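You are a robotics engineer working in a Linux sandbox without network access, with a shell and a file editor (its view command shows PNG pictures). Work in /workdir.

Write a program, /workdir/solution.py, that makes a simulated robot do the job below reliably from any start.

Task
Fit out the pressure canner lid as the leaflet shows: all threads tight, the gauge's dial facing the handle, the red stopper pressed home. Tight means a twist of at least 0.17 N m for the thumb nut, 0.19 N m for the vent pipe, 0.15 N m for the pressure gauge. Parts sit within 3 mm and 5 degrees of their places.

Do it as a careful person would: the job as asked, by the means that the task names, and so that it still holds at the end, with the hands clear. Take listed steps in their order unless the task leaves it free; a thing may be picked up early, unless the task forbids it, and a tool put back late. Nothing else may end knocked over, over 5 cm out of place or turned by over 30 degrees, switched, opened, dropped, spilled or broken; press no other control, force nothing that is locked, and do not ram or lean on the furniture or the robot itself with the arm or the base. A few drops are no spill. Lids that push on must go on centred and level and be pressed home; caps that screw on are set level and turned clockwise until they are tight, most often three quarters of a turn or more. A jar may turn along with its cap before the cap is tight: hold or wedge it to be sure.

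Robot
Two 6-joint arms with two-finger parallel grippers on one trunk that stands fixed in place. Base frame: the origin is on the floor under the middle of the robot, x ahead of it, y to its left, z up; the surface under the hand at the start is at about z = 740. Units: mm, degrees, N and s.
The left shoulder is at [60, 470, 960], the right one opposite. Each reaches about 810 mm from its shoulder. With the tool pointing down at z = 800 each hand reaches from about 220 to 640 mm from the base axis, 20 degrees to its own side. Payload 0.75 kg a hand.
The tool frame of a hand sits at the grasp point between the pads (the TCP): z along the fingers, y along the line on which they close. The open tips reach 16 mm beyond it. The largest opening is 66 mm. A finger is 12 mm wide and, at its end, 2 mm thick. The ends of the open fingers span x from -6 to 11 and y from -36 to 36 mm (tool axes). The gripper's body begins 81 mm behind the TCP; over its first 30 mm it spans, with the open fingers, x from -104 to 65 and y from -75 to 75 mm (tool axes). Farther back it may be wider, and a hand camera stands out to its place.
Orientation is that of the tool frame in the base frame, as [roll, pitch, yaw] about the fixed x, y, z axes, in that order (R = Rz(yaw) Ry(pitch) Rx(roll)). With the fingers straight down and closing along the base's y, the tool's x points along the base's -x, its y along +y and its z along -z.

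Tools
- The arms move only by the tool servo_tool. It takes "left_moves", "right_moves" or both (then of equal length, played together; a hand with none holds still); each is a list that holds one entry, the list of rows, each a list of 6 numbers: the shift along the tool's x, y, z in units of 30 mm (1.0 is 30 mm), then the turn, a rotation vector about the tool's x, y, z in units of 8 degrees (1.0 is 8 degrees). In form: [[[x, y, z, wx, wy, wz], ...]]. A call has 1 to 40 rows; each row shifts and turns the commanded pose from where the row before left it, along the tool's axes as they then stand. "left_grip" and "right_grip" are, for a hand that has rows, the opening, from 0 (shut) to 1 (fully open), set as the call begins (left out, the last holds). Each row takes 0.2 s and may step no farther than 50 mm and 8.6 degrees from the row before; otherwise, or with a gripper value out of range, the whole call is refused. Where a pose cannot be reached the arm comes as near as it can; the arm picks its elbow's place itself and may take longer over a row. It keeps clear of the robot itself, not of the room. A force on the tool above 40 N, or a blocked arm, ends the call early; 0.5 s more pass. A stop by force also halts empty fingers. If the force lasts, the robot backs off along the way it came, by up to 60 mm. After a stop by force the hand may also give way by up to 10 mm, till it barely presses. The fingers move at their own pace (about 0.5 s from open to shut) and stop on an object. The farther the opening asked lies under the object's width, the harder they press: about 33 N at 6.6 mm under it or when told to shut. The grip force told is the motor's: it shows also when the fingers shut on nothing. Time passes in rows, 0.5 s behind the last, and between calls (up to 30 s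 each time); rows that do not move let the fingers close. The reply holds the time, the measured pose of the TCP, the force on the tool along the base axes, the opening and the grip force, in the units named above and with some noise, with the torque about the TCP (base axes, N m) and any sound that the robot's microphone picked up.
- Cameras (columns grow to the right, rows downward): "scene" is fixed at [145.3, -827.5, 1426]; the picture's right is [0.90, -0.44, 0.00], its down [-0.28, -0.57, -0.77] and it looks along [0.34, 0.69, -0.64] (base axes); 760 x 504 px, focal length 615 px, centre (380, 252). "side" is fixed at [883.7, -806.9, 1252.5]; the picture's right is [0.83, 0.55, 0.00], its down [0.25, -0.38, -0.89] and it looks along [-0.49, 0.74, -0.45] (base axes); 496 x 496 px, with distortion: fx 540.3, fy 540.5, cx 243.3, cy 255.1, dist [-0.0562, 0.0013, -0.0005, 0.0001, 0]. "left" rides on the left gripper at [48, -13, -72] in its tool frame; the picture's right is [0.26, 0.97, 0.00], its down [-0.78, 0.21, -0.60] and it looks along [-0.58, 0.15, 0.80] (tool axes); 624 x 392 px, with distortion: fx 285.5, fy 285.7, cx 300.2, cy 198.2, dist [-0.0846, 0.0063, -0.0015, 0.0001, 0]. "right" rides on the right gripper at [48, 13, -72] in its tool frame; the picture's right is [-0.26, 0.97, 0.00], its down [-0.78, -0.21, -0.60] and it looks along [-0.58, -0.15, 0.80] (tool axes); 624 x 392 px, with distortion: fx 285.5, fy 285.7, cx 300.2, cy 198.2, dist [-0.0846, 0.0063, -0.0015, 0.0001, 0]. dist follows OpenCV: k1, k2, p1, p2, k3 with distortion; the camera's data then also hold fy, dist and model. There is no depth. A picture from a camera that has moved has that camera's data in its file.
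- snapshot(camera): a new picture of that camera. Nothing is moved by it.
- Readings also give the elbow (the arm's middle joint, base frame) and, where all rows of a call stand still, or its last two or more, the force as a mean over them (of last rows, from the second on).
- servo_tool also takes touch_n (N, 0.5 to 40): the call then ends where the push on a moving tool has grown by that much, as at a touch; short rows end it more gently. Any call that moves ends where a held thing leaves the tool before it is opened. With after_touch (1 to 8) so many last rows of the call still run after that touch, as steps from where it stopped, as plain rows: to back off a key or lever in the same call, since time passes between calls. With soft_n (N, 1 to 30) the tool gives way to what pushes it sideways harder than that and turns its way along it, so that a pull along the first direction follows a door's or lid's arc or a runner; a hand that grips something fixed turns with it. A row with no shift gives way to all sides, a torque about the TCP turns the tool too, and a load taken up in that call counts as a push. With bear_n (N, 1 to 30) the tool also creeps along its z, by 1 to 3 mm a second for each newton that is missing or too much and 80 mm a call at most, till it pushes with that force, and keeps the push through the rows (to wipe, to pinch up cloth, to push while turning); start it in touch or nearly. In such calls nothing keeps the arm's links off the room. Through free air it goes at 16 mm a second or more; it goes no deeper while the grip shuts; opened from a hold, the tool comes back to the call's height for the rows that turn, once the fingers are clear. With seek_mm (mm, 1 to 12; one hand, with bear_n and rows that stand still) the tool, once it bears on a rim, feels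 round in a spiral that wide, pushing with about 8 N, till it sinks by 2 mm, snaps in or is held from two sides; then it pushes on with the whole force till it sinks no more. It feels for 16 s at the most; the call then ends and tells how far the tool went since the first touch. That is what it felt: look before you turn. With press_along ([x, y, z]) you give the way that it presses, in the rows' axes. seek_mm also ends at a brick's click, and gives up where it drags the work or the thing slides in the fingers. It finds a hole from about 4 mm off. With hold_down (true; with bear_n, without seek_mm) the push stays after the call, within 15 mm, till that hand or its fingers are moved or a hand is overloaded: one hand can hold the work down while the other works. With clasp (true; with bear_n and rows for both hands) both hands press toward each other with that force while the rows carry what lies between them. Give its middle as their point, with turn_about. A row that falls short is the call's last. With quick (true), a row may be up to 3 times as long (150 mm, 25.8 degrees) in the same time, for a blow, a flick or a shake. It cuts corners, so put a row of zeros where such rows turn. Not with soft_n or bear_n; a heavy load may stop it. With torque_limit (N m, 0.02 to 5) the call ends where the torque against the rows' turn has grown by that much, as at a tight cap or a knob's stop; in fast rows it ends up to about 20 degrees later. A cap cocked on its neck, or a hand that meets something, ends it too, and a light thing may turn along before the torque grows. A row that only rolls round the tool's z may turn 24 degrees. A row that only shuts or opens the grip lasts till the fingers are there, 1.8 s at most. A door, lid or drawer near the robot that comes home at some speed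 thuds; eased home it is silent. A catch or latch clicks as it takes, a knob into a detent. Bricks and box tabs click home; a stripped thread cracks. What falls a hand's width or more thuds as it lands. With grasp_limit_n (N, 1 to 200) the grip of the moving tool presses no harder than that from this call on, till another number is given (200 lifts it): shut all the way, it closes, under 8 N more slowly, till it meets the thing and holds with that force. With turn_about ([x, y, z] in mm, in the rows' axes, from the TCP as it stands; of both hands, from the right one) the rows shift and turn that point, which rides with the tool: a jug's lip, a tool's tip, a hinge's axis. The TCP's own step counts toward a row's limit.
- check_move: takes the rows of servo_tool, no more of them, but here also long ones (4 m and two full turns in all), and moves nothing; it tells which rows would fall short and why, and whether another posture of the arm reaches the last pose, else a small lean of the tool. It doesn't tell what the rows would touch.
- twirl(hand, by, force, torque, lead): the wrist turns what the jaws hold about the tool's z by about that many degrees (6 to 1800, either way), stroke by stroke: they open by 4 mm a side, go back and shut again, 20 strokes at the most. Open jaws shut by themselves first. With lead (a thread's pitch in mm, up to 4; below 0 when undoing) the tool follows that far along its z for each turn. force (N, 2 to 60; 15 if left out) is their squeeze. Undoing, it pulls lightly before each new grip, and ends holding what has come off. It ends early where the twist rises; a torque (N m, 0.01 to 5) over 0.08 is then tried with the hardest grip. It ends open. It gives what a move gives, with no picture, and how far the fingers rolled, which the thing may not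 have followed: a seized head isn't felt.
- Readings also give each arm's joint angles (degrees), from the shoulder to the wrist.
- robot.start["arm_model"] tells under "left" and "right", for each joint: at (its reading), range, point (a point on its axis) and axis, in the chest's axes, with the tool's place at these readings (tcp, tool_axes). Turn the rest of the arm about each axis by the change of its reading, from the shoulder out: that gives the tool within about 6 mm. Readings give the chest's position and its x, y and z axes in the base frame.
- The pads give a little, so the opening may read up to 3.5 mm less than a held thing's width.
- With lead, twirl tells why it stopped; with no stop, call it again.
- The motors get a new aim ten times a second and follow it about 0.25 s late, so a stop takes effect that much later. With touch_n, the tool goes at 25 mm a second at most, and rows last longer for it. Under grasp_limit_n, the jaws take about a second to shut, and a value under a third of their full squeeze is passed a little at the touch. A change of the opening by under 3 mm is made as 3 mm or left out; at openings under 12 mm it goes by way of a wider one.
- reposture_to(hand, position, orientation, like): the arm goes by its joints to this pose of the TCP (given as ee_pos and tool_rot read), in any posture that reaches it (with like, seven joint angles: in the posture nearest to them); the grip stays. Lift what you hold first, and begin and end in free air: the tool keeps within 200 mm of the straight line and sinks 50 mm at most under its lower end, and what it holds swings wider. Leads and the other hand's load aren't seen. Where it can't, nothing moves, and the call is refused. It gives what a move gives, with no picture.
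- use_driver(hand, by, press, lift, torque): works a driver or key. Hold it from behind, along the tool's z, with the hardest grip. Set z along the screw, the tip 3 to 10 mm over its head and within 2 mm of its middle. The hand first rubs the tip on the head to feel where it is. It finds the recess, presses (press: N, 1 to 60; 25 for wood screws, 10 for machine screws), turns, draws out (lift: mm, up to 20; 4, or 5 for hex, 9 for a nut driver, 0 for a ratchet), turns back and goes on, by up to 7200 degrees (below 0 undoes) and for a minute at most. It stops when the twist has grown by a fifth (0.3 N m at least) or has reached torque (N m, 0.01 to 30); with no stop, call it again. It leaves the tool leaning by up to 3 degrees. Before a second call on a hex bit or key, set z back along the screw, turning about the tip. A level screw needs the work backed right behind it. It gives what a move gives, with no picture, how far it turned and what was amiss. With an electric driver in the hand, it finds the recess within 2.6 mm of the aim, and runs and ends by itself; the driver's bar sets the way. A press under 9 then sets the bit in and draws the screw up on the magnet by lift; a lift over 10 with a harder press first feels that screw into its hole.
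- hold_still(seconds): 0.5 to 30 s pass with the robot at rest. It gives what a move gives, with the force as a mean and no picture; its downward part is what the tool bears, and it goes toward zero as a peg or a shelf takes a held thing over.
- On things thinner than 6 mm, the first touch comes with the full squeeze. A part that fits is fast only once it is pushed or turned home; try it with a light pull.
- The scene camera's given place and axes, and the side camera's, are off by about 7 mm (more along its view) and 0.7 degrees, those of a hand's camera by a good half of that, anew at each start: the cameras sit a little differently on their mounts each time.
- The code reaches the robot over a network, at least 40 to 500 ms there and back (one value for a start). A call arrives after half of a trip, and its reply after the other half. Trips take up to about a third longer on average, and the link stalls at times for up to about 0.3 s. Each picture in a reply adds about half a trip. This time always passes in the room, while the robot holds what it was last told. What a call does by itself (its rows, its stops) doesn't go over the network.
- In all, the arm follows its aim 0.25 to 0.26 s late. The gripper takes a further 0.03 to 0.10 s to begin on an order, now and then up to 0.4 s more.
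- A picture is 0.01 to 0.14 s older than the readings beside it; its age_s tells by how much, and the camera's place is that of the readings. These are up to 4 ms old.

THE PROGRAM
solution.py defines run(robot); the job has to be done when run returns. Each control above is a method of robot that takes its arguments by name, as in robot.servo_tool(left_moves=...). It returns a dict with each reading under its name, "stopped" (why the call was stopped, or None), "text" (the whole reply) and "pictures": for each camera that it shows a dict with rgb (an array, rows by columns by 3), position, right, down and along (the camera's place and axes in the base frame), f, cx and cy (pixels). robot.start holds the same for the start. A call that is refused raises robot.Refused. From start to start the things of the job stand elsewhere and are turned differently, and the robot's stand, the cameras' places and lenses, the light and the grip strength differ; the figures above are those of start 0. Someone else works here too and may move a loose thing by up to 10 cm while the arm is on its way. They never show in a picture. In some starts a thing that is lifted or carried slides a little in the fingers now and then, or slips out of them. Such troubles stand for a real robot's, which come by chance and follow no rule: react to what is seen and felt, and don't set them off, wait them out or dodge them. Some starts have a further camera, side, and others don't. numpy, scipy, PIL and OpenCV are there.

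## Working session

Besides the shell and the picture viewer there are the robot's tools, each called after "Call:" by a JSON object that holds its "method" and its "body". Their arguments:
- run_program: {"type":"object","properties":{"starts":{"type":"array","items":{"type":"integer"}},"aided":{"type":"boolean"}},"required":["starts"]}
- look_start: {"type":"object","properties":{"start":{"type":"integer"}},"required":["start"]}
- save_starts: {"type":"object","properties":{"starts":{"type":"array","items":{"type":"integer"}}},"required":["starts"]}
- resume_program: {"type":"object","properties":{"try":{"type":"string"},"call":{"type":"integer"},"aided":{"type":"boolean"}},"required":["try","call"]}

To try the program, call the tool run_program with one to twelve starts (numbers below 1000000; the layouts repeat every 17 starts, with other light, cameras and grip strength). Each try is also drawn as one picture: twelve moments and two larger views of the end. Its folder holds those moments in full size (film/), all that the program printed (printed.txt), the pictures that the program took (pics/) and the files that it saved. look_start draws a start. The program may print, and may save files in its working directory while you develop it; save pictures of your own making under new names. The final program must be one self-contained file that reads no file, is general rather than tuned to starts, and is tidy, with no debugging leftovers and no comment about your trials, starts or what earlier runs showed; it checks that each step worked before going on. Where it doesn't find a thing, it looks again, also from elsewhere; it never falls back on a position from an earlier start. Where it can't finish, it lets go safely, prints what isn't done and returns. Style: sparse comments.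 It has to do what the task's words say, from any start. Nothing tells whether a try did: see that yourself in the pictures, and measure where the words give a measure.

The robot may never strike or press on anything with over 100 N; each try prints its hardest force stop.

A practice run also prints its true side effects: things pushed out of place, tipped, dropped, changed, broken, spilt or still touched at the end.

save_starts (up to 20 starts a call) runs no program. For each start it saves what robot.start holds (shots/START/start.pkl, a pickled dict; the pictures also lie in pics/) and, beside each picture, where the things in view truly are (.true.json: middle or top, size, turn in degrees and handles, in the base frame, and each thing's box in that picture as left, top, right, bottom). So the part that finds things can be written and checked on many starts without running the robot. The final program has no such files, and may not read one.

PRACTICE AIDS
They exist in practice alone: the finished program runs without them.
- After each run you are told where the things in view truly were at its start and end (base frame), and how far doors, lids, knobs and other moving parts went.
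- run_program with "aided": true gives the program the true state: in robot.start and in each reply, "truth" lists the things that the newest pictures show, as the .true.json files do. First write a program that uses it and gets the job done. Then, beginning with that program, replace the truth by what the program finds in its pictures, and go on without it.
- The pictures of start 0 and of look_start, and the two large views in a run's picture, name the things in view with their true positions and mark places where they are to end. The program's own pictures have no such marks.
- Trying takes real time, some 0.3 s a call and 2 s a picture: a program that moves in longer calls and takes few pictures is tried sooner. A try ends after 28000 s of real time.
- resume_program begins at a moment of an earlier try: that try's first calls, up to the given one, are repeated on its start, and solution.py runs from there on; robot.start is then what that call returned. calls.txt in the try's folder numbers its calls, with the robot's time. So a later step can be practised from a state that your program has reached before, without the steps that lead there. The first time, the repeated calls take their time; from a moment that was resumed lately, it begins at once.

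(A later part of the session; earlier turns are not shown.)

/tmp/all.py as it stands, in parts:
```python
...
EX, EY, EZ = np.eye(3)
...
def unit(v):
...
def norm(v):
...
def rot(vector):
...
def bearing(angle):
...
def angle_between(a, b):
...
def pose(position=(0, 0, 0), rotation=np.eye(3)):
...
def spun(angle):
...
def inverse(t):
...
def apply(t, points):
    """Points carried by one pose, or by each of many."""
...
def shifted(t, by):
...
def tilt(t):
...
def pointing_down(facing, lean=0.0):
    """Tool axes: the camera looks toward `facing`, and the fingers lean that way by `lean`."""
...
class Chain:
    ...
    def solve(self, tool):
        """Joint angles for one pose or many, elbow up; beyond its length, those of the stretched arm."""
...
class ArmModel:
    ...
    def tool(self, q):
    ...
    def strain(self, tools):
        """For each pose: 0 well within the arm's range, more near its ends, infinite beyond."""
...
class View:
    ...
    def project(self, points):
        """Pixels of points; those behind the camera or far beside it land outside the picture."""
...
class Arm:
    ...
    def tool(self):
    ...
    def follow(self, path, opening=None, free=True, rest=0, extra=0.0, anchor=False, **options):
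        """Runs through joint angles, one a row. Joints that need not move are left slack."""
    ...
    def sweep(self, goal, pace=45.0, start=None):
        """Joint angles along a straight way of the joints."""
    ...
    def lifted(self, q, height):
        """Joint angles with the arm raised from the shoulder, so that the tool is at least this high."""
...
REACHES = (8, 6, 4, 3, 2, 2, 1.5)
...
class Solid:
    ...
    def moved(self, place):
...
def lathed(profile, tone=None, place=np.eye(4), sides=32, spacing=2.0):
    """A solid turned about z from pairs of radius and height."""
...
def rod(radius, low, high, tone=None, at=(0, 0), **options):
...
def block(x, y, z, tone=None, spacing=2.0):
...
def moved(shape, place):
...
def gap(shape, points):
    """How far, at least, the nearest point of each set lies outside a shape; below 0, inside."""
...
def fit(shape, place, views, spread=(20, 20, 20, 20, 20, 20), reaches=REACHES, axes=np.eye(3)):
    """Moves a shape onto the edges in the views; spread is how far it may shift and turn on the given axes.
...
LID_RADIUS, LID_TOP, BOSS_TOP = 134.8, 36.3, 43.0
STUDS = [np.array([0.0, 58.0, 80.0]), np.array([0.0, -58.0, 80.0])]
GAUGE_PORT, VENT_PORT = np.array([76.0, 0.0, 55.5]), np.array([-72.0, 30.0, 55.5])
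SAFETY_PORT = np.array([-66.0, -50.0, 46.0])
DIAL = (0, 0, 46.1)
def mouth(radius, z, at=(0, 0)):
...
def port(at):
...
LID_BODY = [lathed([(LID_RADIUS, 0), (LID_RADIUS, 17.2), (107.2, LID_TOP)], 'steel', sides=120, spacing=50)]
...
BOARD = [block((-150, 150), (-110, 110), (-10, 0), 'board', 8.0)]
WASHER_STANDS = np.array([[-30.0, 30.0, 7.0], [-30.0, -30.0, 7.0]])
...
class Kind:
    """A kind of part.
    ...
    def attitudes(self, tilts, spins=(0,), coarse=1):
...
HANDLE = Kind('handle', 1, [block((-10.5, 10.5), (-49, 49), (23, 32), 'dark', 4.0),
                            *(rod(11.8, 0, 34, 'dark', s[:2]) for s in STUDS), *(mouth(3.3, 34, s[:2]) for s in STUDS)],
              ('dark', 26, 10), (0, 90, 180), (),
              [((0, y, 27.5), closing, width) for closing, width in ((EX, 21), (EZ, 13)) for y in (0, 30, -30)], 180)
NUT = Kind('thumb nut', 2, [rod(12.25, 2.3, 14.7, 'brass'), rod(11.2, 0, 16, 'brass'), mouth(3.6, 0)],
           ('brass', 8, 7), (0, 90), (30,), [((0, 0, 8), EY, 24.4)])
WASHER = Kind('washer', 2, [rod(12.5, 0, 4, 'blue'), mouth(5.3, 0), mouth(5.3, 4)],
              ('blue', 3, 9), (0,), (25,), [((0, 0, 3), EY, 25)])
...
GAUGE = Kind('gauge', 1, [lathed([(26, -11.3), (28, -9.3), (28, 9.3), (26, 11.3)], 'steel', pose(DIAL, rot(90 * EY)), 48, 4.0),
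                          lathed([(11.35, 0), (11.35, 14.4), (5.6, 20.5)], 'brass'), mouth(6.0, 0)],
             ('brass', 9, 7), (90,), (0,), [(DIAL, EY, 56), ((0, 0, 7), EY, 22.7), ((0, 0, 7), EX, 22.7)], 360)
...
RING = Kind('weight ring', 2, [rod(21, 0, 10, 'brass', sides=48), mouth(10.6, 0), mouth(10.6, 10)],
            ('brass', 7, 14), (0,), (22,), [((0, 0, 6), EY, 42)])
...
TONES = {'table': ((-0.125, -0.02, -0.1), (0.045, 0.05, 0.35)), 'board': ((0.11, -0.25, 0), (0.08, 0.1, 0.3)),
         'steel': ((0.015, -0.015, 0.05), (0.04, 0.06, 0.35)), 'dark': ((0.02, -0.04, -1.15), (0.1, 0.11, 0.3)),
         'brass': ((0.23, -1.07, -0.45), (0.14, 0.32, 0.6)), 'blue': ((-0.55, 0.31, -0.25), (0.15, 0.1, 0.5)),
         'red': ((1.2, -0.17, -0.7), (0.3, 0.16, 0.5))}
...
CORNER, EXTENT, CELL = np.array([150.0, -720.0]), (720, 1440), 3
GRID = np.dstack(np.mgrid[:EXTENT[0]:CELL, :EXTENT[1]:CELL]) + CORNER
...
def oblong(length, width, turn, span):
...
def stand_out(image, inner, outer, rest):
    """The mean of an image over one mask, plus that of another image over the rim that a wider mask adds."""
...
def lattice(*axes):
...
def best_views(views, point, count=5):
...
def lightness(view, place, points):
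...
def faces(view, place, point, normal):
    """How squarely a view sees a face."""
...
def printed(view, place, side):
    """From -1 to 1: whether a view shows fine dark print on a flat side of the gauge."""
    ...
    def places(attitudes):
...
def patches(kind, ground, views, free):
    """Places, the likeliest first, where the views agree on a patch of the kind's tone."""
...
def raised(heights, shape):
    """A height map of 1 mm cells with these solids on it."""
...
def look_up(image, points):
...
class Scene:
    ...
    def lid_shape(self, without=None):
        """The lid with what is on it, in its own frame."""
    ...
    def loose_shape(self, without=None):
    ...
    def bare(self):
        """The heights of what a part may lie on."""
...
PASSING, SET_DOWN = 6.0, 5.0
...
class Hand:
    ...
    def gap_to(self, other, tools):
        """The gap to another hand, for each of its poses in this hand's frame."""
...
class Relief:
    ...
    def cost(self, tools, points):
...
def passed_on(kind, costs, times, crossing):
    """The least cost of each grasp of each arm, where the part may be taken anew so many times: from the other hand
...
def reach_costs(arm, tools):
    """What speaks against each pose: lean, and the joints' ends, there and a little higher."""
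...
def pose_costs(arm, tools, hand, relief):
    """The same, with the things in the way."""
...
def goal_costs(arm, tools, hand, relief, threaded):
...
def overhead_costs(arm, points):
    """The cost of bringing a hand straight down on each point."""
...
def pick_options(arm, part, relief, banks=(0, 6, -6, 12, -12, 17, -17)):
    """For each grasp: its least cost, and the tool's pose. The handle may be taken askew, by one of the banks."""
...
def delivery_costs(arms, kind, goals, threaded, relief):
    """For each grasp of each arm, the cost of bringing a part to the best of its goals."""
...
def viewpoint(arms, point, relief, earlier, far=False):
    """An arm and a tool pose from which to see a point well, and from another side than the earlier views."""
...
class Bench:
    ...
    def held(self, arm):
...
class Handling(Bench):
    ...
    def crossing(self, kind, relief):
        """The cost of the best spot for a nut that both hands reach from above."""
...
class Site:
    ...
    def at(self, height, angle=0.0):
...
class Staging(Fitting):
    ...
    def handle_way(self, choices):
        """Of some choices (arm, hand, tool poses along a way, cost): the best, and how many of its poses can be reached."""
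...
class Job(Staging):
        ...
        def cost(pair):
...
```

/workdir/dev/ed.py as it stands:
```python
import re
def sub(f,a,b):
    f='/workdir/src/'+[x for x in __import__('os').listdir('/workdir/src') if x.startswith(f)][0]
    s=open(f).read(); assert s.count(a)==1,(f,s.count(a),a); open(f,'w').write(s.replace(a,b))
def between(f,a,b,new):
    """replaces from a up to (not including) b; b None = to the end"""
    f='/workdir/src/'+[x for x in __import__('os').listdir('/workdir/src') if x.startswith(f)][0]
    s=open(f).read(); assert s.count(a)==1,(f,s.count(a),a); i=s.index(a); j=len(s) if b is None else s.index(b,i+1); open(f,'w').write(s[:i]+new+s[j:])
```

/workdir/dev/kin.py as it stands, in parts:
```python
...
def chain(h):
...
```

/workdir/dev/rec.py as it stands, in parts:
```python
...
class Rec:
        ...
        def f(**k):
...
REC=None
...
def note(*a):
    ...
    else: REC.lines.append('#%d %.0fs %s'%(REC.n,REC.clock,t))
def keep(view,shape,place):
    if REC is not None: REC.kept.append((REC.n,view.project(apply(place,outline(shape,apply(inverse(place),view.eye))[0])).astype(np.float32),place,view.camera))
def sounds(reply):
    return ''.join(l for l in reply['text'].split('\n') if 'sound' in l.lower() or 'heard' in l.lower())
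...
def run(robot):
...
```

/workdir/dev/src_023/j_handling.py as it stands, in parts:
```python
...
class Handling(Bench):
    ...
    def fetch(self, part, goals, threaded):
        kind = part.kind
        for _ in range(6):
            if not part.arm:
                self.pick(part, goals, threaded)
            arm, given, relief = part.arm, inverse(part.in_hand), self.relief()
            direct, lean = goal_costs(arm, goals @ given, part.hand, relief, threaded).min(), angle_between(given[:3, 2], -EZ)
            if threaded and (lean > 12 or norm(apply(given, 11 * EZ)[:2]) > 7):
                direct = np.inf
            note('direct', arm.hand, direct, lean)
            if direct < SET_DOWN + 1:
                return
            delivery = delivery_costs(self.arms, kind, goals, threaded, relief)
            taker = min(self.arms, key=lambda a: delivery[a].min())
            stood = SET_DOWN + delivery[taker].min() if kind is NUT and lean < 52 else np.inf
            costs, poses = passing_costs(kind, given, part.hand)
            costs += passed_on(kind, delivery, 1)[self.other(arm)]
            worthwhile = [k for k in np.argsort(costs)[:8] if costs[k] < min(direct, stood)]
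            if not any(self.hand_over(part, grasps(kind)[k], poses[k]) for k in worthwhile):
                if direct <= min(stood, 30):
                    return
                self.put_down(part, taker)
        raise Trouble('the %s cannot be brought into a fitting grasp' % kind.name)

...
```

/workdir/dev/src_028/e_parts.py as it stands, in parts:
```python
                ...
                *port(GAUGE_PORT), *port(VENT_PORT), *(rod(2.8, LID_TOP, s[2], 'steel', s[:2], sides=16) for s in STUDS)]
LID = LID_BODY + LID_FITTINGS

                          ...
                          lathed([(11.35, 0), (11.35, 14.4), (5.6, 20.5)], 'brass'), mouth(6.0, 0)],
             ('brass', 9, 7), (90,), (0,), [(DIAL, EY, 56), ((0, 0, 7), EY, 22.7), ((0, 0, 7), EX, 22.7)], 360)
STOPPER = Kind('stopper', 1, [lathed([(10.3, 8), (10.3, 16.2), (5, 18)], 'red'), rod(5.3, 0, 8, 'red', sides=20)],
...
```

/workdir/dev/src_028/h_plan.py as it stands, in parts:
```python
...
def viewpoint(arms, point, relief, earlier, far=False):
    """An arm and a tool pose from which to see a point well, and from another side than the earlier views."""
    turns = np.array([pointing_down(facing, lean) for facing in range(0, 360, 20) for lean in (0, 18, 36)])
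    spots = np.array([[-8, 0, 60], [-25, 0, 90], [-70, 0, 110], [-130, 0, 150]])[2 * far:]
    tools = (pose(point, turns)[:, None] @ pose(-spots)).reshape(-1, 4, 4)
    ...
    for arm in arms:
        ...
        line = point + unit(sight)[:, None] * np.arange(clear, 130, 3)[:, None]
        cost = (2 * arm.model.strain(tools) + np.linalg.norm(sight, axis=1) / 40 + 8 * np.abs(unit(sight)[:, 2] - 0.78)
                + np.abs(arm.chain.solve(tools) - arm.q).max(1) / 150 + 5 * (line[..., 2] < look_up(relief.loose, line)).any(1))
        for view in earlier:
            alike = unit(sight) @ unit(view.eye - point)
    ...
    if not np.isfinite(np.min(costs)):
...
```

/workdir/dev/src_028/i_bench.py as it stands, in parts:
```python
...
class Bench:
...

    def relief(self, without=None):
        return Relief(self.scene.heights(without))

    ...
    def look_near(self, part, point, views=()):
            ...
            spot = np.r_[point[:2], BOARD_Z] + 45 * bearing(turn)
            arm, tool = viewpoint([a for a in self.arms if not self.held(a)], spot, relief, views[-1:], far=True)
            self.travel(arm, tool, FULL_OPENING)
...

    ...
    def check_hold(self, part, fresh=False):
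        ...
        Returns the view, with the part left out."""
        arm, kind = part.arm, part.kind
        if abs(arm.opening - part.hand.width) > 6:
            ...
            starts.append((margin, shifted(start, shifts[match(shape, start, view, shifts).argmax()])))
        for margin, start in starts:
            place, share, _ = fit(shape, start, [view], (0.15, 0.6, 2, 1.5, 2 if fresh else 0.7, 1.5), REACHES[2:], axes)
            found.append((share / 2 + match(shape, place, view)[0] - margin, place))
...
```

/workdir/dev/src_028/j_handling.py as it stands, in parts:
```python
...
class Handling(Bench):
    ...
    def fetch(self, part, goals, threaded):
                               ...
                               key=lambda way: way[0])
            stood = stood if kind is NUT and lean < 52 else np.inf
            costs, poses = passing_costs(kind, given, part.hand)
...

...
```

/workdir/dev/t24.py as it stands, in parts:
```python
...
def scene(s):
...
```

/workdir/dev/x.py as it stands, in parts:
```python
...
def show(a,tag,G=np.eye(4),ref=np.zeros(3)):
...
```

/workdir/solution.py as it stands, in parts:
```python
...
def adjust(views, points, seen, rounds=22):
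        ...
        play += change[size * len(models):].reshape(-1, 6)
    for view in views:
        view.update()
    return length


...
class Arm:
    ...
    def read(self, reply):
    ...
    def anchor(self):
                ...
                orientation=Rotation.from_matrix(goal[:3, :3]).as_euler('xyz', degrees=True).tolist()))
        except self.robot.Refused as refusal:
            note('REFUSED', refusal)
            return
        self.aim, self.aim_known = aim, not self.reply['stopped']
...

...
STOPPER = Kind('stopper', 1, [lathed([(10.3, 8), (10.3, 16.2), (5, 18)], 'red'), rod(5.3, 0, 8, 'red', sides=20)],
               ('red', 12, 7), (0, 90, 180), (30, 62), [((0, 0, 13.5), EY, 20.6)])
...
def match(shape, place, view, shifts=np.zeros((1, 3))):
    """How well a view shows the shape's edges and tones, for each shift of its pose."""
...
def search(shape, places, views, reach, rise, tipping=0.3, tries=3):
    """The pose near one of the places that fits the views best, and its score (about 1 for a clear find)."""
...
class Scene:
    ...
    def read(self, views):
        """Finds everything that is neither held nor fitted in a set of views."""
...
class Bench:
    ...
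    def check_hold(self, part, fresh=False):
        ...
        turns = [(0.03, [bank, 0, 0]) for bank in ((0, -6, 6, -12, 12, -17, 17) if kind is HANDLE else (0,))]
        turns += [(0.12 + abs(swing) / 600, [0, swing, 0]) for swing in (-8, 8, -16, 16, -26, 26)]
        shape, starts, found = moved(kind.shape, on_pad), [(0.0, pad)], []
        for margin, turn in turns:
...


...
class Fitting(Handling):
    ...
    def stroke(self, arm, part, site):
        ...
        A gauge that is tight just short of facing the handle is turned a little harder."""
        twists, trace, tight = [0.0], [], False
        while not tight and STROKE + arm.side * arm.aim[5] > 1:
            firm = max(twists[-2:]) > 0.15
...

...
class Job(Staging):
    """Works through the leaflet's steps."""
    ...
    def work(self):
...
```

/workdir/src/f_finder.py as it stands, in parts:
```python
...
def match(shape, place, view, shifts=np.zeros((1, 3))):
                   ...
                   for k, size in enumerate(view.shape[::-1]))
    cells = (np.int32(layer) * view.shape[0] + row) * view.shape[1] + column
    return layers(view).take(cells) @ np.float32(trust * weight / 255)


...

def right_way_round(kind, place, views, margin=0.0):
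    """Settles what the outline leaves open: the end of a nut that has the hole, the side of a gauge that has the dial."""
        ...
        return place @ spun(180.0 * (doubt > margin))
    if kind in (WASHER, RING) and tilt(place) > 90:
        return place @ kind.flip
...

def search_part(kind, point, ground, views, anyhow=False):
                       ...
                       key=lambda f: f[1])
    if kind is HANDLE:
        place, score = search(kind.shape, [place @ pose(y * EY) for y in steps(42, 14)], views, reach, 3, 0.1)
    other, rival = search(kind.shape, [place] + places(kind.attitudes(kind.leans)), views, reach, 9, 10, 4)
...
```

View /workdir/v/a.png

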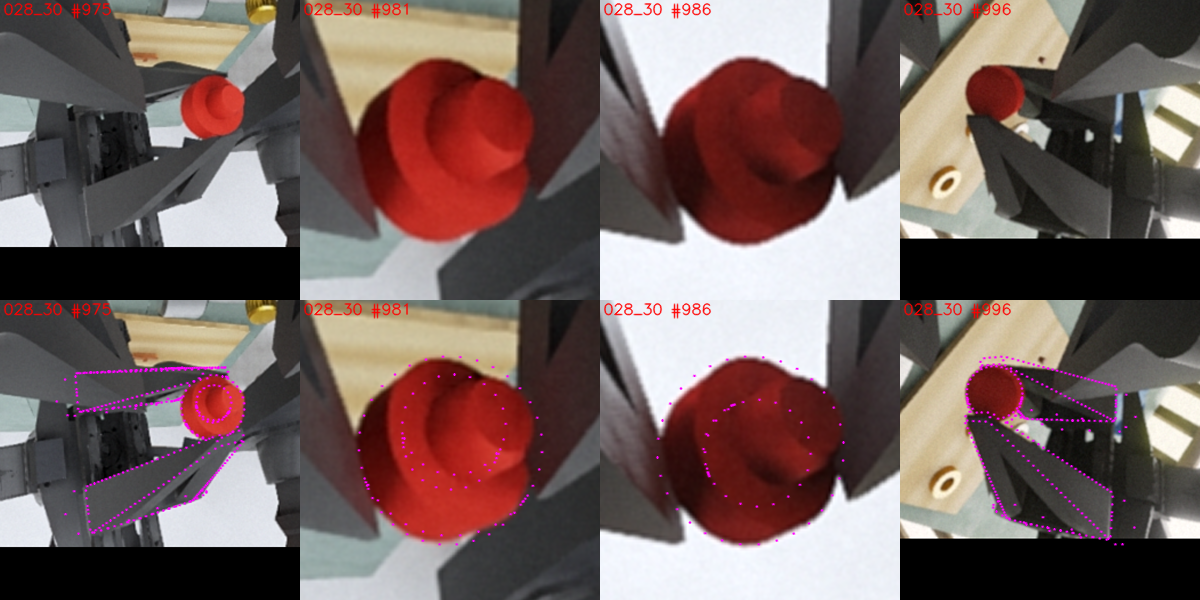

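```bash
cd /workdir && cat > /tmp/e.py <<'EOF'
exec(open('/workdir/dev/ed.py').read())
sub('i_', """        turns += [(0.12 + abs(swing) / 600, [0, swing, 0]) for swing in (-8, 8, -16, 16, -26, 26)]
""", """        if kind is not STOPPER:  # its outline is too round to tell a swing
            turns += [(0.12 + abs(swing) / 600, [0, swing, 0]) for swing in (-8, 8, -16, 16, -26, 26)]
""")
sub('k_', """        for view in views:
            keep(view, kind.shape, place)
""", """        keep(views, kind.shape, place)
""")
sub('k_', "        twists, trace, tight = [0.0], [], False\n", "        twists, tight = [0.0], False\n        trace = []\n")
sub('c_', """        except self.robot.Refused as refusal:
            note('REFUSED', refusal)
            return""", """        except self.robot.Refused:
            note('REFUSED', traceback.format_exc()[-200:])
            return""")
s=open('/workdir/dev/rec.py').read()
s=s.replace("def keep(view,shape,place):\n","def keep(view,shape,place):\n    if isinstance(view,list): return [keep(v,shape,place) for v in view]\n")
open('/workdir/dev/rec.py','w').write(s)
EOF
python3 /tmp/e.py
cat > dev/final.py <<'EOF'
import glob,re,sys
src=''.join(open(f).read() for f in sorted(glob.glob('/workdir/src/*.py')))
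lines=[l for l in src.split('\n') if not re.match(r'\s*(note\(|keep\(|stash\(|trace\b)',l)]
out='\n'.join(lines).rstrip('\n')+'\n\n\ndef run(robot):\n    Job(robot).work()\n'
assert not re.search(r'\b(note|keep|stash|sounds)\(|\btrace|REC\b',out)
compile(out,'s','exec')
open(sys.argv[1] if len(sys.argv)>1 else '/workdir/solution.py','w').write(out)
EOF
python3 dev/final.py /tmp/final.py && python3 dev/lint.py /tmp/final.py; wc /tmp/final.py; awk 'length>120' /tmp/final.py | wc -l;  awk 'length>125{print NR": "$0}' /tmp/final.py
```

```text
unused globals ['run']
unused methods []
unread attrs {'wide'}
unknown attrs {'SPREAD'}
long lines 15
  2351  14716 119860 /tmp/final.py
59
810: GAUGE = Kind('gauge', 1, [lathed([(26, -11.3), (28, -9.3), (28, 9.3), (26, 11.3)], 'steel', pose(DIAL, rot(90 * EY)), 48, 4.0),
867:         odds = np.array([np.exp(-0.5 * (((colour - middle) / spread) ** 2).sum(2)) for middle, spread in np.float32([*TONES.values()])])
916:     pixels, along, out = (view.project(apply(place, points[some] + 0.1 * step)) for step in (0, tangents[some], outward[some]))
993:         doubt = [sum(faces(v, p, 0 * EZ, -EZ) * (lightness(v, p, 1.8 * ring).mean() - np.median(lightness(v, p, 7 * ring)) + 0.35)
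1017:         other, rival = search(kind.shape, [other] + [shifted(p, 6 * EZ) for p in places(attitudes)], views[:3], reach, 12, 10, 12)
1028:     scores = np.array([sum(2 * match(fittings, p, view, shifts) + match(LID_BODY, p, view, shifts) for view in views) for p in places])
1061:         boards.append(fit(BOARD, pose(centre) @ spun(headings[turn]), best_views(views, centre, 8), (6, 6, 3, 0.4, 0.4, 3))[0])
1068:     for rise in {round((attitude @ kind.mark)[2] - (kind.points @ attitude[2]).min(), -1) for attitude in kind.attitudes(kind.rests)}:
1072:             scores += [stand_out(image, oblong(138, 20, turn, 99), oblong(170, 50, turn, 99), -image) for turn in range(0, 180, 6)]
1074:             scores.append(ndimage.gaussian_filter(image, kind.patch / CELL) - ndimage.gaussian_filter(image, 2 * kind.patch / CELL))
1233:         return np.minimum(gap(self.shape, apply(tools, other.points[::2])), gap(other.shape, apply(inverse(tools), self.points[::2])))
1309:         cost[some] = 2 * (arm.model.strain(tools[some]) + arm.model.strain(shifted(tools[some], 40 * EZ))) + (lean[some] / 30) ** 2
1366:     spots = np.array([[max(lid[0, 3] + ahead, 380), lid[1, 3] / 2, z] for ahead in (0, -50) for z in (860, 890, 920, 950, 990)])
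1388:                 + np.abs(arm.chain.solve(tools) - arm.q).max(1) / 150 + 5 * (line[..., 2] < look_up(relief.loose, line)).any(1))
1451:             room = np.where(np.minimum(gone, left) > 30, far - 14, near - np.minimum(np.where(gone < left, near[0], near[-1]) - 3, 10))
1641:             direct, lean = goal_costs(arm, goals @ given, part.hand, relief, threaded).min(), angle_between(given[:3, 2], -EZ)
1647:             stood, taker = min(((SET_DOWN + delivery[a].min() + (0 if a is arm else crossing), a) for a in (arm, self.other(arm))),
1677:         place = fit(kind.shape, shifted(part.place, apply(place - part.place, kind.middle)), [view], (2, 2, 0.1, 0.3, 0.3, 2), REACHES[2:])[0]
1749:         free &= (self.relief().room(asides, grasp.hand.points) > 12) & (np.abs(taker.chain.solve(asides)[:, 5] - taker.q[5]) < 120)
1792:         cost = overhead_costs(taker, spots + 20 * EZ).clip(max=20) + apart / 200 + (2 if taker is not arm else 12) * (apart < LID_RADIUS)
1867:         cost = pose_costs(arm, goals @ inverse(part.in_hand), part.hand, self.relief()) + arm.model.strain(above).clip(max=20)
1908:         """The pose of a part that has been put on the lid, seen together with the lid; None where the views show no such thing."""
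1926:             if seen is not None and norm(seen[:2, 3] - site.spot[:2]) < 2.5 and seen[2, 3] < highest + 2.2 and tilt(seen) < 4.5:
2022:         tips = np.array([pose(top, pointing_down(facing, lean)) @ pose([-2.3 - 4.5 * np.sign(lean), 0, -15.7]) for facing, lean in ways])
2098:         fetch = passed_on(kind, {arm: pick_options(arm, part, relief)[0] for arm in self.arms}, 3, self.crossing(kind, relief))
2147:                 cost = extra + costs[:count].mean() + relief.cost(tools[0], hand.points) + 3 * (count < len(tools)) - 4 * count / len(tools)
2162:         arm, hand, grip, share = self.handle_way([(arm, g.hand, way @ grip, g.cost) for arm in self.arms for g, grip in grips])
```

```bash
cd /workdir && cp -r src dev/src_pre_tidy && awk 'length>120 && length<=125 && $0 !~ /^ *(note|keep|trace)/ {print substr(FILENAME,5,2) FNR": "$0}' src/*.py
```

```text
b_164:     columns = np.repeat(np.hstack([6 * which[:, None] + np.arange(6), 6 * count + 3 * point[:, None] + np.arange(3)]), 2, 0)
b_190:         change = -np.linalg.solve(normal, slopes.T @ (by_camera.T @ residual - shared @ (own @ pull)) + stiffness * drift)
d_29:         other.tangents, other.first, other.second = (v @ place[:3, :3].T for v in (self.tangents, self.first, self.second))
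d_77:     """The edges of a shape that show from the eye: points, tangents, outward normals on a contour, and whose they are."""
e_24: LID_FITTINGS = [rod(12.9, LID_TOP, SAFETY_PORT[2], 'steel', SAFETY_PORT[:2]), mouth(5.8, SAFETY_PORT[2], SAFETY_PORT[:2]),
e_25:                 *port(GAUGE_PORT), *port(VENT_PORT), *(rod(2.8, LID_TOP, s[2], 'steel', s[:2], sides=16) for s in STUDS)]
e_30: WASHER_RACK = [block((x - 17, x + 17), (y - 5, y + 5), (0, z)) for x, y, z in WASHER_STANDS] + [rod(10, 0, 9, at=(-100, 40))]
f_109:     column, row = (np.rint(np.float32(shifts) @ slopes[..., k] + np.float32(at[:, k])).astype(np.int32).clip(0, size - 1)
f_169:     """Settles what the outline leaves open: the end of a nut that has the hole, the side of a gauge that has the dial."""
f_177:         doubt = sum(side * faces(v, place, DIAL, side * EX) * printed(v, place, side) for v in views for side in (1, -1))
f_190:     place, score = max((search(kind.shape, places(kind.attitudes([rest])), views, reach, 9, 0.1) for rest in kind.rests),
f_204:     """The lid's pose near an earlier one, most exact at one of its points, and the share of its fittings that were seen."""
g_90:         """The bare table, pale where it glares, and the heights of what else stands on it: the leaflet counts as a ramp."""
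g_121:         ground, others = self.bare()[::CELL, ::CELL], moved(self.lid_shape()[len(LID_BODY):], self.lid) + self.loose_shape()
g_122:         free = ndimage.binary_dilation(self.table, iterations=12) & (raised(0 * self.ground, others)[::CELL, ::CELL] == 0)
g_123:         cells = [cell for cell in patches(kind, ground, views, free) if near is None or norm(GRID[cell] - near[:2]) < 150]
g_129:             finds = [f for f in finds if not any(g[0] > f[0] and norm(apply(f[1] - g[1], kind.middle)) < 16 for g in finds)]
h_123:     return reach_costs(arm, pose(points)[:, None] @ spun(np.arange(0.0, 360, 60)) @ pose(rotation=pointing_down(0))).min(1)
i_48:         points = hand.points[::2] if part is None else np.vstack([hand.points[::2], apply(part.in_hand, part.kind.points)])
i_76:         arm.follow(up + arm.sweep(arm.lifted(up[-1], arm.model.tool(up[-1])[2, 3] + 20), 12, up[-1]), free=False, rest=1)
i_116:             arm, tool = viewpoint([a for a in self.arms if not self.held(a)], point, relief, views + self.poor_views[-3:])
i_183:         """Sees how a part sits in the fingers: just taken it may lie a little aside, later it may have slid down or swung.
i_201:             place, share, _ = fit(shape, start, [view], (0.15, 0.6, 2, 1.5, 2 if fresh else 0.7, 1.5), REACHES[2:], axes)
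j_64:         onward = passed_on(kind, delivery_costs(self.arms, kind, goals, threaded, relief), 3, self.crossing(kind, relief))
j_155:         free = np.isfinite(taker.model.strain(asides)) & (part.hand.gap_to(grasp.hand, inverse(giver.tool) @ asides) > 20)
j_188:         return sum(overhead_costs(arm, spots[np.abs(spots[:, 1]) < 150] + 20 * EZ) for arm in self.arms).min(initial=np.inf)
j_198:             places.append(spun(np.arange(0.0, 360, 30)) @ shifted(attitude, -apply(attitude, kind.points)[:, 2].min() * EZ))
k_6:     """Where a part goes. The heights are those of its foot: as it meets the lid, as far as it slides, and when it is home.
l_70:         """Moves the lid if that pays for the work that is left, pairs of site and part, and for ending near its home."""
l_99:         """Of some choices (arm, hand, tool poses along a way, cost): the best, and how many of its poses can be reached."""
l_143:         grips = [spun(angles + side) @ pose((LID_TOP + 34) * EZ, pointing_down(90)) @ pose(-2.3 * EX) for side in (0, 180)]
l_144:         arm, hand, grip, share = self.handle_way([(arm, hand, scene.lid @ grip, 0) for arm in self.arms for grip in grips])
```

```bash
cd /workdir && cat > /tmp/e.py <<'EOF'
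exec(open('/workdir/dev/ed.py').read())
def line(f,start,new):
    """replaces the one line that starts so"""
    p='/workdir/src/'+[x for x in __import__('os').listdir('/workdir/src') if x.startswith(f)][0]
    L=open(p).read().split('\n'); k=[i for i,l in enumerate(L) if l.strip().startswith(start) and len(l)>120]
    assert len(k)==1,(f,start,k)
    ind=L[k[0]][:len(L[k[0]])-len(L[k[0]].lstrip())]
    L[k[0]]='\n'.join(ind+l for l in new.split('\n')); open(p,'w').write('\n'.join(L))
line('b_','columns = np.repeat(','''columns = np.hstack([6 * which[:, None] + np.arange(6), 6 * count + 3 * point[:, None] + np.arange(3)])
columns = np.repeat(columns, 2, 0)''')
line('b_','change = -np.linalg.solve(','''gradient = slopes.T @ (by_camera.T @ residual - shared @ (own @ pull)) + stiffness * drift
change = -np.linalg.solve(normal, gradient)''')
line('d_','other.tangents, other.first','''back = place[:3, :3].T
other.tangents, other.first, other.second = self.tangents @ back, self.first @ back, self.second @ back'''.replace('back','turn'))
line('d_','"""The edges of a shape','''"""The edges of a shape that show from the eye: points, tangents, a contour's outward normals, their solids."""''')
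between('e_','LID_FITTINGS = [','LID = LID_BODY','''LID_FITTINGS = [rod(12.9, LID_TOP, SAFETY_PORT[2], 'steel', SAFETY_PORT[:2]),
                mouth(5.8, SAFETY_PORT[2], SAFETY_PORT[:2]), *port(GAUGE_PORT), *port(VENT_PORT),
                *(rod(2.8, LID_TOP, s[2], 'steel', s[:2], sides=16) for s in STUDS)]
''')
line('e_','WASHER_RACK = ','''WASHER_RACK = [*(block((x - 17, x + 17), (y - 5, y + 5), (0, z)) for x, y, z in WASHER_STANDS),
               rod(10, 0, 9, at=(-100, 40))]''')
between('e_',"GAUGE = Kind(","             ('brass', 9, 7)",'''GAUGE = Kind('gauge', 1,
             [lathed([(26, -11.3), (28, -9.3), (28, 9.3), (26, 11.3)], 'steel', pose(DIAL, rot(90 * EY)), 48, 4.0),
              lathed([(11.35, 0), (11.35, 14.4), (5.6, 20.5)], 'brass'), mouth(6.0, 0)],
''')
line('f_','odds = np.array(','''odds = np.array([np.exp(-0.5 * (((colour - middle) / spread) ** 2).sum(2))
                 for middle, spread in np.float32([*TONES.values()])])''')
line('f_','pixels, along, out = ','''pixels, along, out = (view.project(apply(place, points[some] + 0.1 * step))
                      for step in (0, tangents[some], outward[some]))''')
between('f_','    column, row = (np.rint(np.float32(shifts)','    cells = (np.int32','''    shifts, at = np.float32(shifts), np.float32(at)
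    column, row = (np.rint(shifts @ slopes[..., k] + at[:, k]).astype(np.int32).clip(0, size - 1)
                   for k, size in enumerate(view.shape[::-1]))
''')
between('f_','def right_way_round(','    if kind in (WASHER, RING)','''def solidity(view, place):
    """Whether a view shows the foot of a nut without a hole (above 0) or with one (below 0)."""
    ring = np.array([bearing(angle) for angle in range(0, 360, 20)])
    contrast = lightness(view, place, 1.8 * ring).mean() - np.median(lightness(view, place, 7 * ring))
    return faces(view, place, 0 * EZ, -EZ) * (contrast + 0.35)


def right_way_round(kind, place, views, margin=0.0):
    """Settles what the outline leaves open: a nut's end that has the hole, a gauge's side that has the dial."""
    if kind is NUT:
        return min(place, place @ kind.flip, key=lambda p: sum(solidity(view, p) for view in views))
    if kind is GAUGE:
        doubt = sum(side * faces(view, place, DIAL, side * EX) * printed(view, place, side)
                    for view in views for side in (1, -1))
        return place @ spun(180.0 * (doubt > margin))
''')
between('f_','    place, score = max((search(kind.shape, places(kind.attitudes([rest]))','    if kind is HANDLE:\n        place, score','''    found = [search(kind.shape, places(kind.attitudes([rest])), views, reach, 9, 0.1) for rest in kind.rests]
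    place, score = max(found, key=lambda f: f[1])
''')
line('f_','other, rival = search(kind.shape, [other]','''starts = [other] + [shifted(p, 6 * EZ) for p in places(attitudes)]
other, rival = search(kind.shape, starts, views[:3], reach, 12, 10, 12)''')
line('f_','"""The lid\'s pose near','''"""The lid's pose near an earlier one, most exact at one of its points, and the share of its edges found."""''')
line('f_','scores = np.array([sum(2 * match','''scores = np.array([sum(2 * match(fittings, p, view, shifts) + match(LID_BODY, p, view, shifts) for view in views)
                   for p in places])''')
line('f_','boards.append(fit(','''rough = pose(centre) @ spun(headings[turn])
boards.append(fit(BOARD, rough, best_views(views, centre, 8), (6, 6, 3, 0.4, 0.4, 3))[0])''')
line('f_','for rise in {','''for rise in {round((r @ kind.mark)[2] - (kind.points @ r[2]).min(), -1) for r in kind.attitudes(kind.rests)}:''')
line('f_','scores += [stand_out(','''scores += [stand_out(image, oblong(138, 20, turn, 99), oblong(170, 50, turn, 99), -image)
           for turn in range(0, 180, 6)]''')
line('f_','scores.append(ndimage.gaussian_filter','''size = kind.patch / CELL
scores.append(ndimage.gaussian_filter(image, size) - ndimage.gaussian_filter(image, 2 * size))''')
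line('g_','"""The bare table','''"""The bare table, pale where it glares, and the heights of what stands on it; the leaflet counts as a ramp."""''')
line('g_','ground, others = ','''ground = self.bare()[::CELL, ::CELL]
others = moved(self.lid_shape()[len(LID_BODY):], self.lid) + self.loose_shape()''')
line('g_','free = ndimage.binary_dilation','''free = ndimage.binary_dilation(self.table, iterations=12)
free &= raised(0 * self.ground, others)[::CELL, ::CELL] == 0''')
line('g_','cells = [cell for','''cells = [c for c in patches(kind, ground, views, free) if near is None or norm(GRID[c] - near[:2]) < 150]''')
line('g_','finds = [f for f','''finds = [f for f in finds
         if not any(g[0] > f[0] and norm(apply(f[1] - g[1], kind.middle)) < 16 for g in finds)]''')
line('h_','return np.minimum(gap(self.shape','''return np.minimum(gap(self.shape, apply(tools, other.points[::2])),
                  gap(other.shape, apply(inverse(tools), self.points[::2])))''')
line('h_','cost[some] = 2 * (arm','''strain = arm.model.strain(tools[some]) + arm.model.strain(shifted(tools[some], 40 * EZ))
cost[some] = 2 * strain + (lean[some] / 30) ** 2''')
line('h_','return reach_costs(arm, pose(points)','''tools = pose(points)[:, None] @ spun(np.arange(0.0, 360, 60)) @ pose(rotation=pointing_down(0))
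return reach_costs(arm, tools).min(1)''')
line('h_','spots = np.array([[max(','''spots = lattice(np.maximum(lid[0, 3] + [0, -50], 380), [lid[1, 3] / 2], [860, 890, 920, 950, 990])''')
between('h_','        cost = (2 * arm.model.strain(tools) + np.linalg.norm(sight','        for view in earlier','''        cost = 2 * arm.model.strain(tools) + np.linalg.norm(sight, axis=1) / 40 + 8 * np.abs(unit(sight)[:, 2] - 0.78)
        cost += np.abs(arm.chain.solve(tools) - arm.q).max(1) / 150
        cost += 5 * (line[..., 2] < look_up(relief.loose, line)).any(1)
''')
line('i_','points = hand.points[::2] if','''points = np.vstack([hand.points[::2]] + ([apply(part.in_hand, part.kind.points)] if part else []))''')
line('i_','room = np.where(np.minimum(gone','''needed = np.minimum(np.where(gone < left, near[0], near[-1]) - 3, 10)
room = np.where(np.minimum(gone, left) > 30, far - 14, near - needed)''')
line('i_','arm.follow(up + arm.sweep','''top = arm.lifted(up[-1], arm.model.tool(up[-1])[2, 3] + 20)
arm.follow(up + arm.sweep(top, 12, up[-1]), free=False, rest=1)''')
line('i_','arm, tool = viewpoint([a for a in self.arms if not self.held(a)], point','''arm, tool = viewpoint(self.free_arms(), point, relief, views + self.poor_views[-3:])''')
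sub('i_','viewpoint([a for a in self.arms if not self.held(a)], spot','viewpoint(self.free_arms(), spot')
sub('i_','    def relief(self, without=None):','''    def free_arms(self):
        return [arm for arm in self.arms if not self.held(arm)]

    def relief(self, without=None):''')
between('i_','        """Sees how a part sits in the fingers','        arm, kind = part.arm, part.kind','''        """Sees how a part sits in the fingers: just taken it may lie a little aside, later it may have slid or swung.
        Returns the view, with the part left out."""
''')
line('i_','place, share, _ = fit(shape, start','''place, share, _ = fit(shape, start, [view], spread, REACHES[2:], axes)''')
sub('i_','        for margin, start in starts:\n','        spread = (0.15, 0.6, 2, 1.5, 2 if fresh else 0.7, 1.5)\n        for margin, start in starts:\n')
line('j_','direct, lean = goal_costs','''direct = goal_costs(arm, goals @ given, part.hand, relief, threaded).min()
lean = angle_between(given[:3, 2], -EZ)''')
between('j_','            stood, taker = min(','            stood = stood if','''            ways = [(SET_DOWN + delivery[a].min() + (0 if a is arm else crossing), a) for a in (arm, self.other(arm))]
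            stood, taker = min(ways, key=lambda way: way[0])
''')
line('j_','onward = passed_on(','''delivery = delivery_costs(self.arms, kind, goals, threaded, relief)
onward = passed_on(kind, delivery, 3, self.crossing(kind, relief))''')
line('j_','place = fit(kind.shape, shifted(part.place','''place = shifted(part.place, apply(place - part.place, kind.middle))
place = fit(kind.shape, place, [view], (2, 2, 0.1, 0.3, 0.3, 2), REACHES[2:])[0]''')
line('j_','free = np.isfinite(taker','''free = np.isfinite(taker.model.strain(asides)) & (self.relief().room(asides, grasp.hand.points) > 12)
free &= part.hand.gap_to(grasp.hand, inverse(giver.tool) @ asides) > 20''')
line('j_','free &= (self.relief().room','''free &= np.abs(taker.chain.solve(asides)[:, 5] - taker.q[5]) < 120''')
line('j_','return sum(overhead_costs','''spots = spots[np.abs(spots[:, 1]) < 150] + 20 * EZ
return sum(overhead_costs(arm, spots) for arm in self.arms).min(initial=np.inf)''')
line('j_','places.append(spun(','''attitude = shifted(attitude, -apply(attitude, kind.points)[:, 2].min() * EZ)
places.append(spun(np.arange(0.0, 360, 30)) @ attitude)''')
line('j_','cost = overhead_costs(taker','''cost = overhead_costs(taker, spots + 20 * EZ).clip(max=20) + apart / 200
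cost += (12 if taker is arm else 2) * (apart < LID_RADIUS)''')
line('k_','"""Where a part goes','''"""Where a part goes. The heights are those of its foot: as it meets the lid, as far as it slides, and at home.''')
line('k_','cost = pose_costs(arm, goals @','''cost = pose_costs(arm, goals @ inverse(part.in_hand), part.hand, self.relief())
cost += arm.model.strain(above).clip(max=20)''')
line('k_','"""The pose of a part that has','''"""The pose of a part that has been put on the lid, seen together with the lid; None where it does not show."""''')
line('k_','if seen is not None and norm','''centred = seen is not None and norm(seen[:2, 3] - site.spot[:2]) < 2.5
if centred and seen[2, 3] < highest + 2.2 and tilt(seen) < 4.5:''')
line('k_','tips = np.array([pose(top','''tips = np.array([pose(top, pointing_down(facing, lean)) @ pose([-2.3 - 4.5 * np.sign(lean), 0, -15.7])
                 for facing, lean in ways])''')
line('l_','fetch = passed_on(','''picks = {arm: pick_options(arm, part, relief)[0] for arm in self.arms}
fetch = passed_on(kind, picks, 3, self.crossing(kind, relief))''')
line('l_','"""Moves the lid if','''"""Moves the lid if that pays for the work that is left (pairs of site and part) and for ending at home."""''')
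line('l_','"""Of some choices','''"""Goes to the start of the best choice (arm, hand, tool poses along a way, cost).
Returns its arm, hand and grip on the lid, and the share of its way that can be reached."""''')
line('l_','cost = extra + costs[:count]','''cost = extra + costs[:count].mean() + relief.cost(tools[0], hand.points)
cost += 3 * (count < len(tools)) - 4 * count / len(tools)''')
line('l_','arm, hand, grip, share = self.handle_way([(arm, g.hand','''choices = [(arm, grasp.hand, way @ grip, grasp.cost) for arm in self.arms for grasp, grip in grips]
arm, hand, grip, share = self.handle_way(choices)''')
line('l_','grips = [spun(angles','''key = pose((LID_TOP + 34) * EZ, pointing_down(90)) @ pose(-2.3 * EX)''')
line('l_','arm, hand, grip, share = self.handle_way([(arm, hand, scene','''choices = [(arm, hand, scene.lid @ spun(angles + side) @ key, 0) for arm in self.arms for side in (0, 180)]
arm, hand, grip, share = self.handle_way(choices)''')
EOF
python3 /tmp/e.py && python3 dev/final.py /tmp/final.py && python3 dev/lint.py /tmp/final.py; wc /tmp/final.py; awk 'length>120{print NR": "$0}' /tmp/final.py; cat dev/t49.py; cat dev/t51.py | head -30; cat dev/lib.py
```

```text
unused globals ['run']
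unused methods []
unread attrs {'wide'}
unknown attrs {'SPREAD'}
long lines 0
  2397  14785 120714 /tmp/final.py
exec(open('/workdir/dev/lib.py').read())
cv2.setNumThreads(1)
for s in map(int,sys.argv[1:]):
    V,L,mod,P=survey(s); S=Scene(); S.read(V); lay=layout(s); parts,F=pickle.load(open('dev/data/parts%d.pkl'%s,'rb')); o='%d'%s
    for p in S.parts:
        if p.place is None: o+=' %s-MISSING'%p.kind.name; continue
        t=min((t for t in lay if K.get(KIND.get(t['name'])) is p.kind),key=lambda t:norm(apply(F,t['centre'])-p.middle)); d=norm(apply(F,t['centre'])-p.middle); dt=abs(tilt(p.place)-t['tilt'])
        if d>3.5 or dt>6: o+=' %s(d%.0f,t%.0f/%d)'%(p.kind.name,d,tilt(p.place),t['tilt'])
    print(o,flush=True)
    pickle.dump(dict(lid=S.lid,ground=S.ground.astype(np.float16),floor=S.floor.astype(np.float16),table=S.table,places=[p.place for p in S.parts],start=L['start'],values={h:mod[h].values for h in HANDS}),open('dev/data/scene%d.pkl'%s,'wb'))
exec(open('/workdir/dev/lib.py').read())
import re
def note(*a): pass
class Fake:
    def __init__(s,start): s.start=start
def job(s):
    D=pickle.load(open('dev/data/scene%d.pkl'%s,'rb')); b=Job(Fake(D['start'])); sc=b.scene
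    sc.lid,sc.ground,sc.floor,sc.table=D['lid'],D['ground'].astype(np.float32),D['floor'].astype(np.float32),D['table']
    for p,pl in zip(sc.parts,D['places']): p.place=pl
    for a in b.arms: a.model.values=D['values'][a.hand]
    b.home=sc.lid
    return b
def fit_(b,site,part):
    part.on_lid=site.at(site.home); b.scene.place_lid(b.scene.lid); b.done.append(site)
if __name__=='__main__':
  for s in map(int,sys.argv[1:]):
    for spin in (1,):
        b=job(s); o='%2d lid %4.0f %4.0f %4.0f '%(s,*b.home[:2,3],heading(b.home[:3,0])) if spin else ' '*21; tot=0
        if not spin: b.turning_costs=lambda lids: np.full(len(lids),9.)
        def mv(goal,*a):
            global o; sh,tu=lid_move(b.home,goal); o+=' <%.0f,%.0f,%.0f>'%(*sh[:2],tu); b.scene.place_lid(goal)
        b.move_lid=mv
        while len(b.done)<len(SITES):
            w=b.work_left(); site,part=w[0]
            if b.done: b.stage(w)
            c=b.site_costs(site,part,b.scene.lid[None])[0]; tot+=c; o+=' %s%.0f'%(site.kind.name.split()[-1][0],c)
            fit_(b,site,part)
        b.return_lid(); print(o,'= %.0f'%tot,flush=True)
        if not re.search(r',-?[1-9]\d+>',o): break
import glob,sys,pickle,time,os
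sys.path.insert(0,'/workdir/dev')
from mont import mont
exec(compile(''.join(open(f).read() for f in sorted(glob.glob('/workdir/src/*.py'))),'/tmp/all.py','exec'))
open('/tmp/all.py','w').write(''.join(open(f).read() for f in sorted(glob.glob('/workdir/src/*.py'))))
def note(*a): pass
def keep(*a): pass
np.set_printoptions(precision=2,suppress=True,linewidth=220)
def rpy(a): return Rotation.from_euler('xyz',a,degrees=True).as_matrix()
def load(run,models=None,only=None):
    """views (in order) and the log"""
    if not run.startswith('runs/'): run=sorted(glob.glob('/workdir/runs/%s*'%run))[0]
    L=pickle.load(open(run+'/log.pkl','rb'))
    pngs=[f for f in sorted(glob.glob(run+'/pics/*.png'),key=lambda f:int(os.path.basename(f).split('_')[0])) if not os.path.basename(f).startswith('000')]
    models=models or {h:ArmModel(h) for h in HANDS}
    V=[];last=L['start'];k=0
    for n,(name,kw,d) in enumerate(L['log']):
        if 'left_ee_pos' in d: last=d
        for c,p in d['pictures'].items():
            f=pngs[k];k+=1; assert c in f
            if c in HANDS and (only is None or only(n+1)):
                p=dict(p,rgb=cv2.imread(f)[...,::-1].copy()); v=View(p,models[c],last[c+'_grip_width']); v.call=n+1; v.file=f; v.truth=d.get('truth'); V.append(v)
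    return V,L,models
def load5():
    V,L,mod=load('005'); c=pickle.load(open('/workdir/dev/cal_7.pkl','rb'))
    for h in HANDS: mod[h].values=c[h].copy()
    for v in V: v.update()
    return V,L,mod
def tri(obs):
    rays=np.array([v.rays([p])[0] for v,p in obs]);eyes=np.array([v.eye for v,p in obs])
    A=np.eye(3)-rays[:,:,None]*rays[:,None]; x=np.linalg.solve(A.sum(0),np.einsum('nij,nj->i',A,eyes))
    return x,np.array([norm(v.project(x)-p) for v,p in obs])
def crop(v,p,half,size=300,lines=(),up=True):
    """magnified crop about the 3D point p, half = half width in mm"""
    c=v.project(p); d=(np.asarray(p)-v.eye)@v.camera[:3,2]; h=half*285/max(d,1); s=size/(2*h)
    M=np.array([[s,0,size/2-s*c[0]],[0,s,size/2-s*c[1]]])
    if up: M=np.array([[-1,0,size-1],[0,-1,size-1]])@np.vstack([M,[0,0,1]])
    im=cv2.warpAffine(v.rgb[...,::-1],M,(size,size),flags=cv2.INTER_CUBIC)
    for pts,col in lines:
        if len(pts)==0: continue
        u=(v.project(pts) if np.shape(pts)[-1]==3 else np.asarray(pts))@M[:,:2].T+M[:,2]
        for x in u.reshape(-1,2):
            if np.abs(x).max()<5000: cv2.circle(im,tuple(np.round(x*8).astype(int).tolist()),6,col,-1,cv2.LINE_AA,3)
    return im
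def label(im,t): cv2.putText(im,str(t),(3,14),0,0.5,(0,0,255),1,cv2.LINE_AA); return im
def measure(build,p,T,views,reaches=(5,4,3,2,2,1.5,1.5),spread=(5,5,5,5,5,.01),out=None,half=30,centre=(0,0,0),pw=0.3,size=300):
    from scipy.spatial import cKDTree
    p=np.array(p,float); T0=T.copy()
    def edges(p,T):
        sh=build(p)
        for v in views:
            P,t,o,own=outline(sh,apply(inverse(T),v.eye)); P=apply(T,P); u=v.project(P)
            yield v,u,unit((v.project(P+0.1*t@T[:3,:3].T)-u)[:,::-1]*[1,-1])
    mv=lambda T,x: pose(T[:3,3]+x[:3],rot(x[3:6])@T[:3,:3])
    for reach in reaches:
        obs=[];idx=[]
        for v,u,n in edges(p,T):
            ok=v.shows(u); u=u[ok];n=n[ok]
            if len(u)<3: obs.append(np.zeros((0,2))); continue
            st=np.arange(-reach,reach+.01,0.1); S=edge_strength(v,u,n,st); b=(S*np.exp(-(st/reach/2)**2)).argmax(1); g=(S.max(1)>5)&(b>0)&(b<len(st)-1)
            obs.append((u+st[b][:,None]*n)[g])
        def res(x):
            o=[]
            for (v,u,n),ob in zip(edges(p+x[6:],mv(T,x)),obs):
                j=cKDTree(u).query(ob)[1]; o.append(((ob-u[j])*n[j]).sum(1))
            return np.concatenate(o)
        x=np.zeros(6+len(p)); r=res(x); J=np.array([(res(x+0.02*e)-r)/0.02 for e in np.eye(len(x))]).T
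        w=1/(1+(r/(reach/2))**2)**2*(np.abs(J).max(1)<8)
        Pr=np.diag(np.r_[1/np.square(spread),np.full(len(p),pw)])
        dr=np.r_[T[:3,3]-T0[:3,3],rotvec(T[:3,:3]@T0[:3,:3].T),np.zeros(len(p))]
        x=-np.linalg.solve(J.T@(w[:,None]*J)+Pr,J.T@(w*r)+Pr@dr); p=p+x[6:]; T=mv(T,x)
    print('med %.2f'%np.median(np.abs(r)),'p',p,'at',T[:3,3],'z',T[:3,2],'x',T[:3,0])
    return p,T,[crop(v,apply(T,centre),half,size,[(u,(255,0,255))]) for v,u,n in edges(p,T)]
import json
def layout(s):
    T={}
    for f in glob.glob(f'/workdir/shots/{s}/pics/*.true.json'):
        for t in json.load(open(f))['things']: T[(t['name'],tuple(t['centre']))]=t
    return [T[k] for k in sorted(T)]
def plot(series,w=900,h=240,title='',dots=True):
    im=np.full((h,w,3),255,np.uint8); X=np.concatenate([s[0] for s in series]);Y=np.concatenate([s[1] for s in series])
    x0,x1,y0,y1=X.min(),X.max(),Y.min(),Y.max(); px=lambda x,y:np.c_[30+(x-x0)/(x1-x0+1e-9)*(w-40),h-10-(y-y0)/(y1-y0+1e-9)*(h-20)].round().astype(np.int32)
    st=10**np.floor(np.log10((y1-y0)/2+1e-9)); st*=5 if (y1-y0)/st>12 else 1
    for g in np.arange(np.ceil(y0/st),y1/st)*st:
        p=px(np.array([x0,x1]),np.array([g,g])); cv2.line(im,tuple(p[0].tolist()),tuple(p[1].tolist()),(225,225,225)); cv2.putText(im,'%g'%round(g,4),(0,int(p[0][1])),0,.33,(0,0,0))
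    for (x,y),c in zip(series,[(200,0,0),(0,0,220),(0,150,0),(0,150,200),(150,0,150),(0,0,0)]*9):
        p=px(np.array(x),np.array(y)); cv2.polylines(im,[p],False,c,1,cv2.LINE_AA)
        if dots:
            for q in p: cv2.circle(im,tuple(q.tolist()),2,c,-1)
    cv2.putText(im,title,(40,12),0,.45,(0,0,0)); return im
def survey(s):
    V,L,mod=load(glob.glob('/workdir/runs/01[45]_start%d'%s)[0][9:]); V=[v for k,v in enumerate(V) if k%14 not in(0,4)]
    c=pickle.load(open('/workdir/dev/data/cal%d.pkl'%s,'rb'))
    for h in HANDS: mod[h].values=c['cal'][h].copy(); mod[h].camera_offset=c['off'][h]
    for v in V: v.update(); mask_fingers(v,5)
    for h in HANDS: mod[h].grey=middle_grey([v for v in V if v.model.hand==h])
    return V,L,mod,c['P']
KIND={'bridge handle':'handle','pressure gauge':'gauge','pressure regulator':'regulator','safety stopper':'stopper','sealing washer':'washer','thumb nut':'nut','vent pipe':'pipe','weight ring':'ring'}
K=dict(handle=HANDLE,gauge=GAUGE,regulator=REGULATOR,stopper=STOPPER,washer=WASHER,nut=NUT,pipe=PIPE,ring=RING); SHAPES={k:v.shape for k,v in K.items()}
HEIGHT={k:max(s.corners[:,2].max() for s in sh) for k,sh in SHAPES.items()}
def restore(run,only=None):
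    """views of a run with its calibration, and its stashed states as (call, tag, scene, state)"""
    V,L,mod=load(run.replace('_','_start'),None,only); S=[n for n in L['notes'] if n[1]=='state']; g=[n for n in L['notes'] if n[1]=='ground'][0]
    for h,a in zip(HANDS,S[0][3]['arms']): mod[h].values=a['values'].copy(); mod[h].camera_offset=a['off']; mod[h].grey=a['grey']
    for v in V: v.update(); mask_fingers(v,5)
    out=[]
    for n,_,tag,st in S:
        sc=Scene(); sc.lid=st['lid']; sc.ground=g[2].astype(np.float32); sc.table=g[3]; sc.floor=g[4].astype(np.float32) if len(g)>4 else np.where(sc.ground>sc.ground.min()+25,sc.ground.min(),sc.ground)
        for p,(pl,ol,arm,ih,w) in zip(sc.parts,st['parts']): p.place,p.on_lid,p.arm,p.in_hand=pl,ol,arm,ih
        out.append((n,tag,sc,st))
    return V,L,mod,out
```

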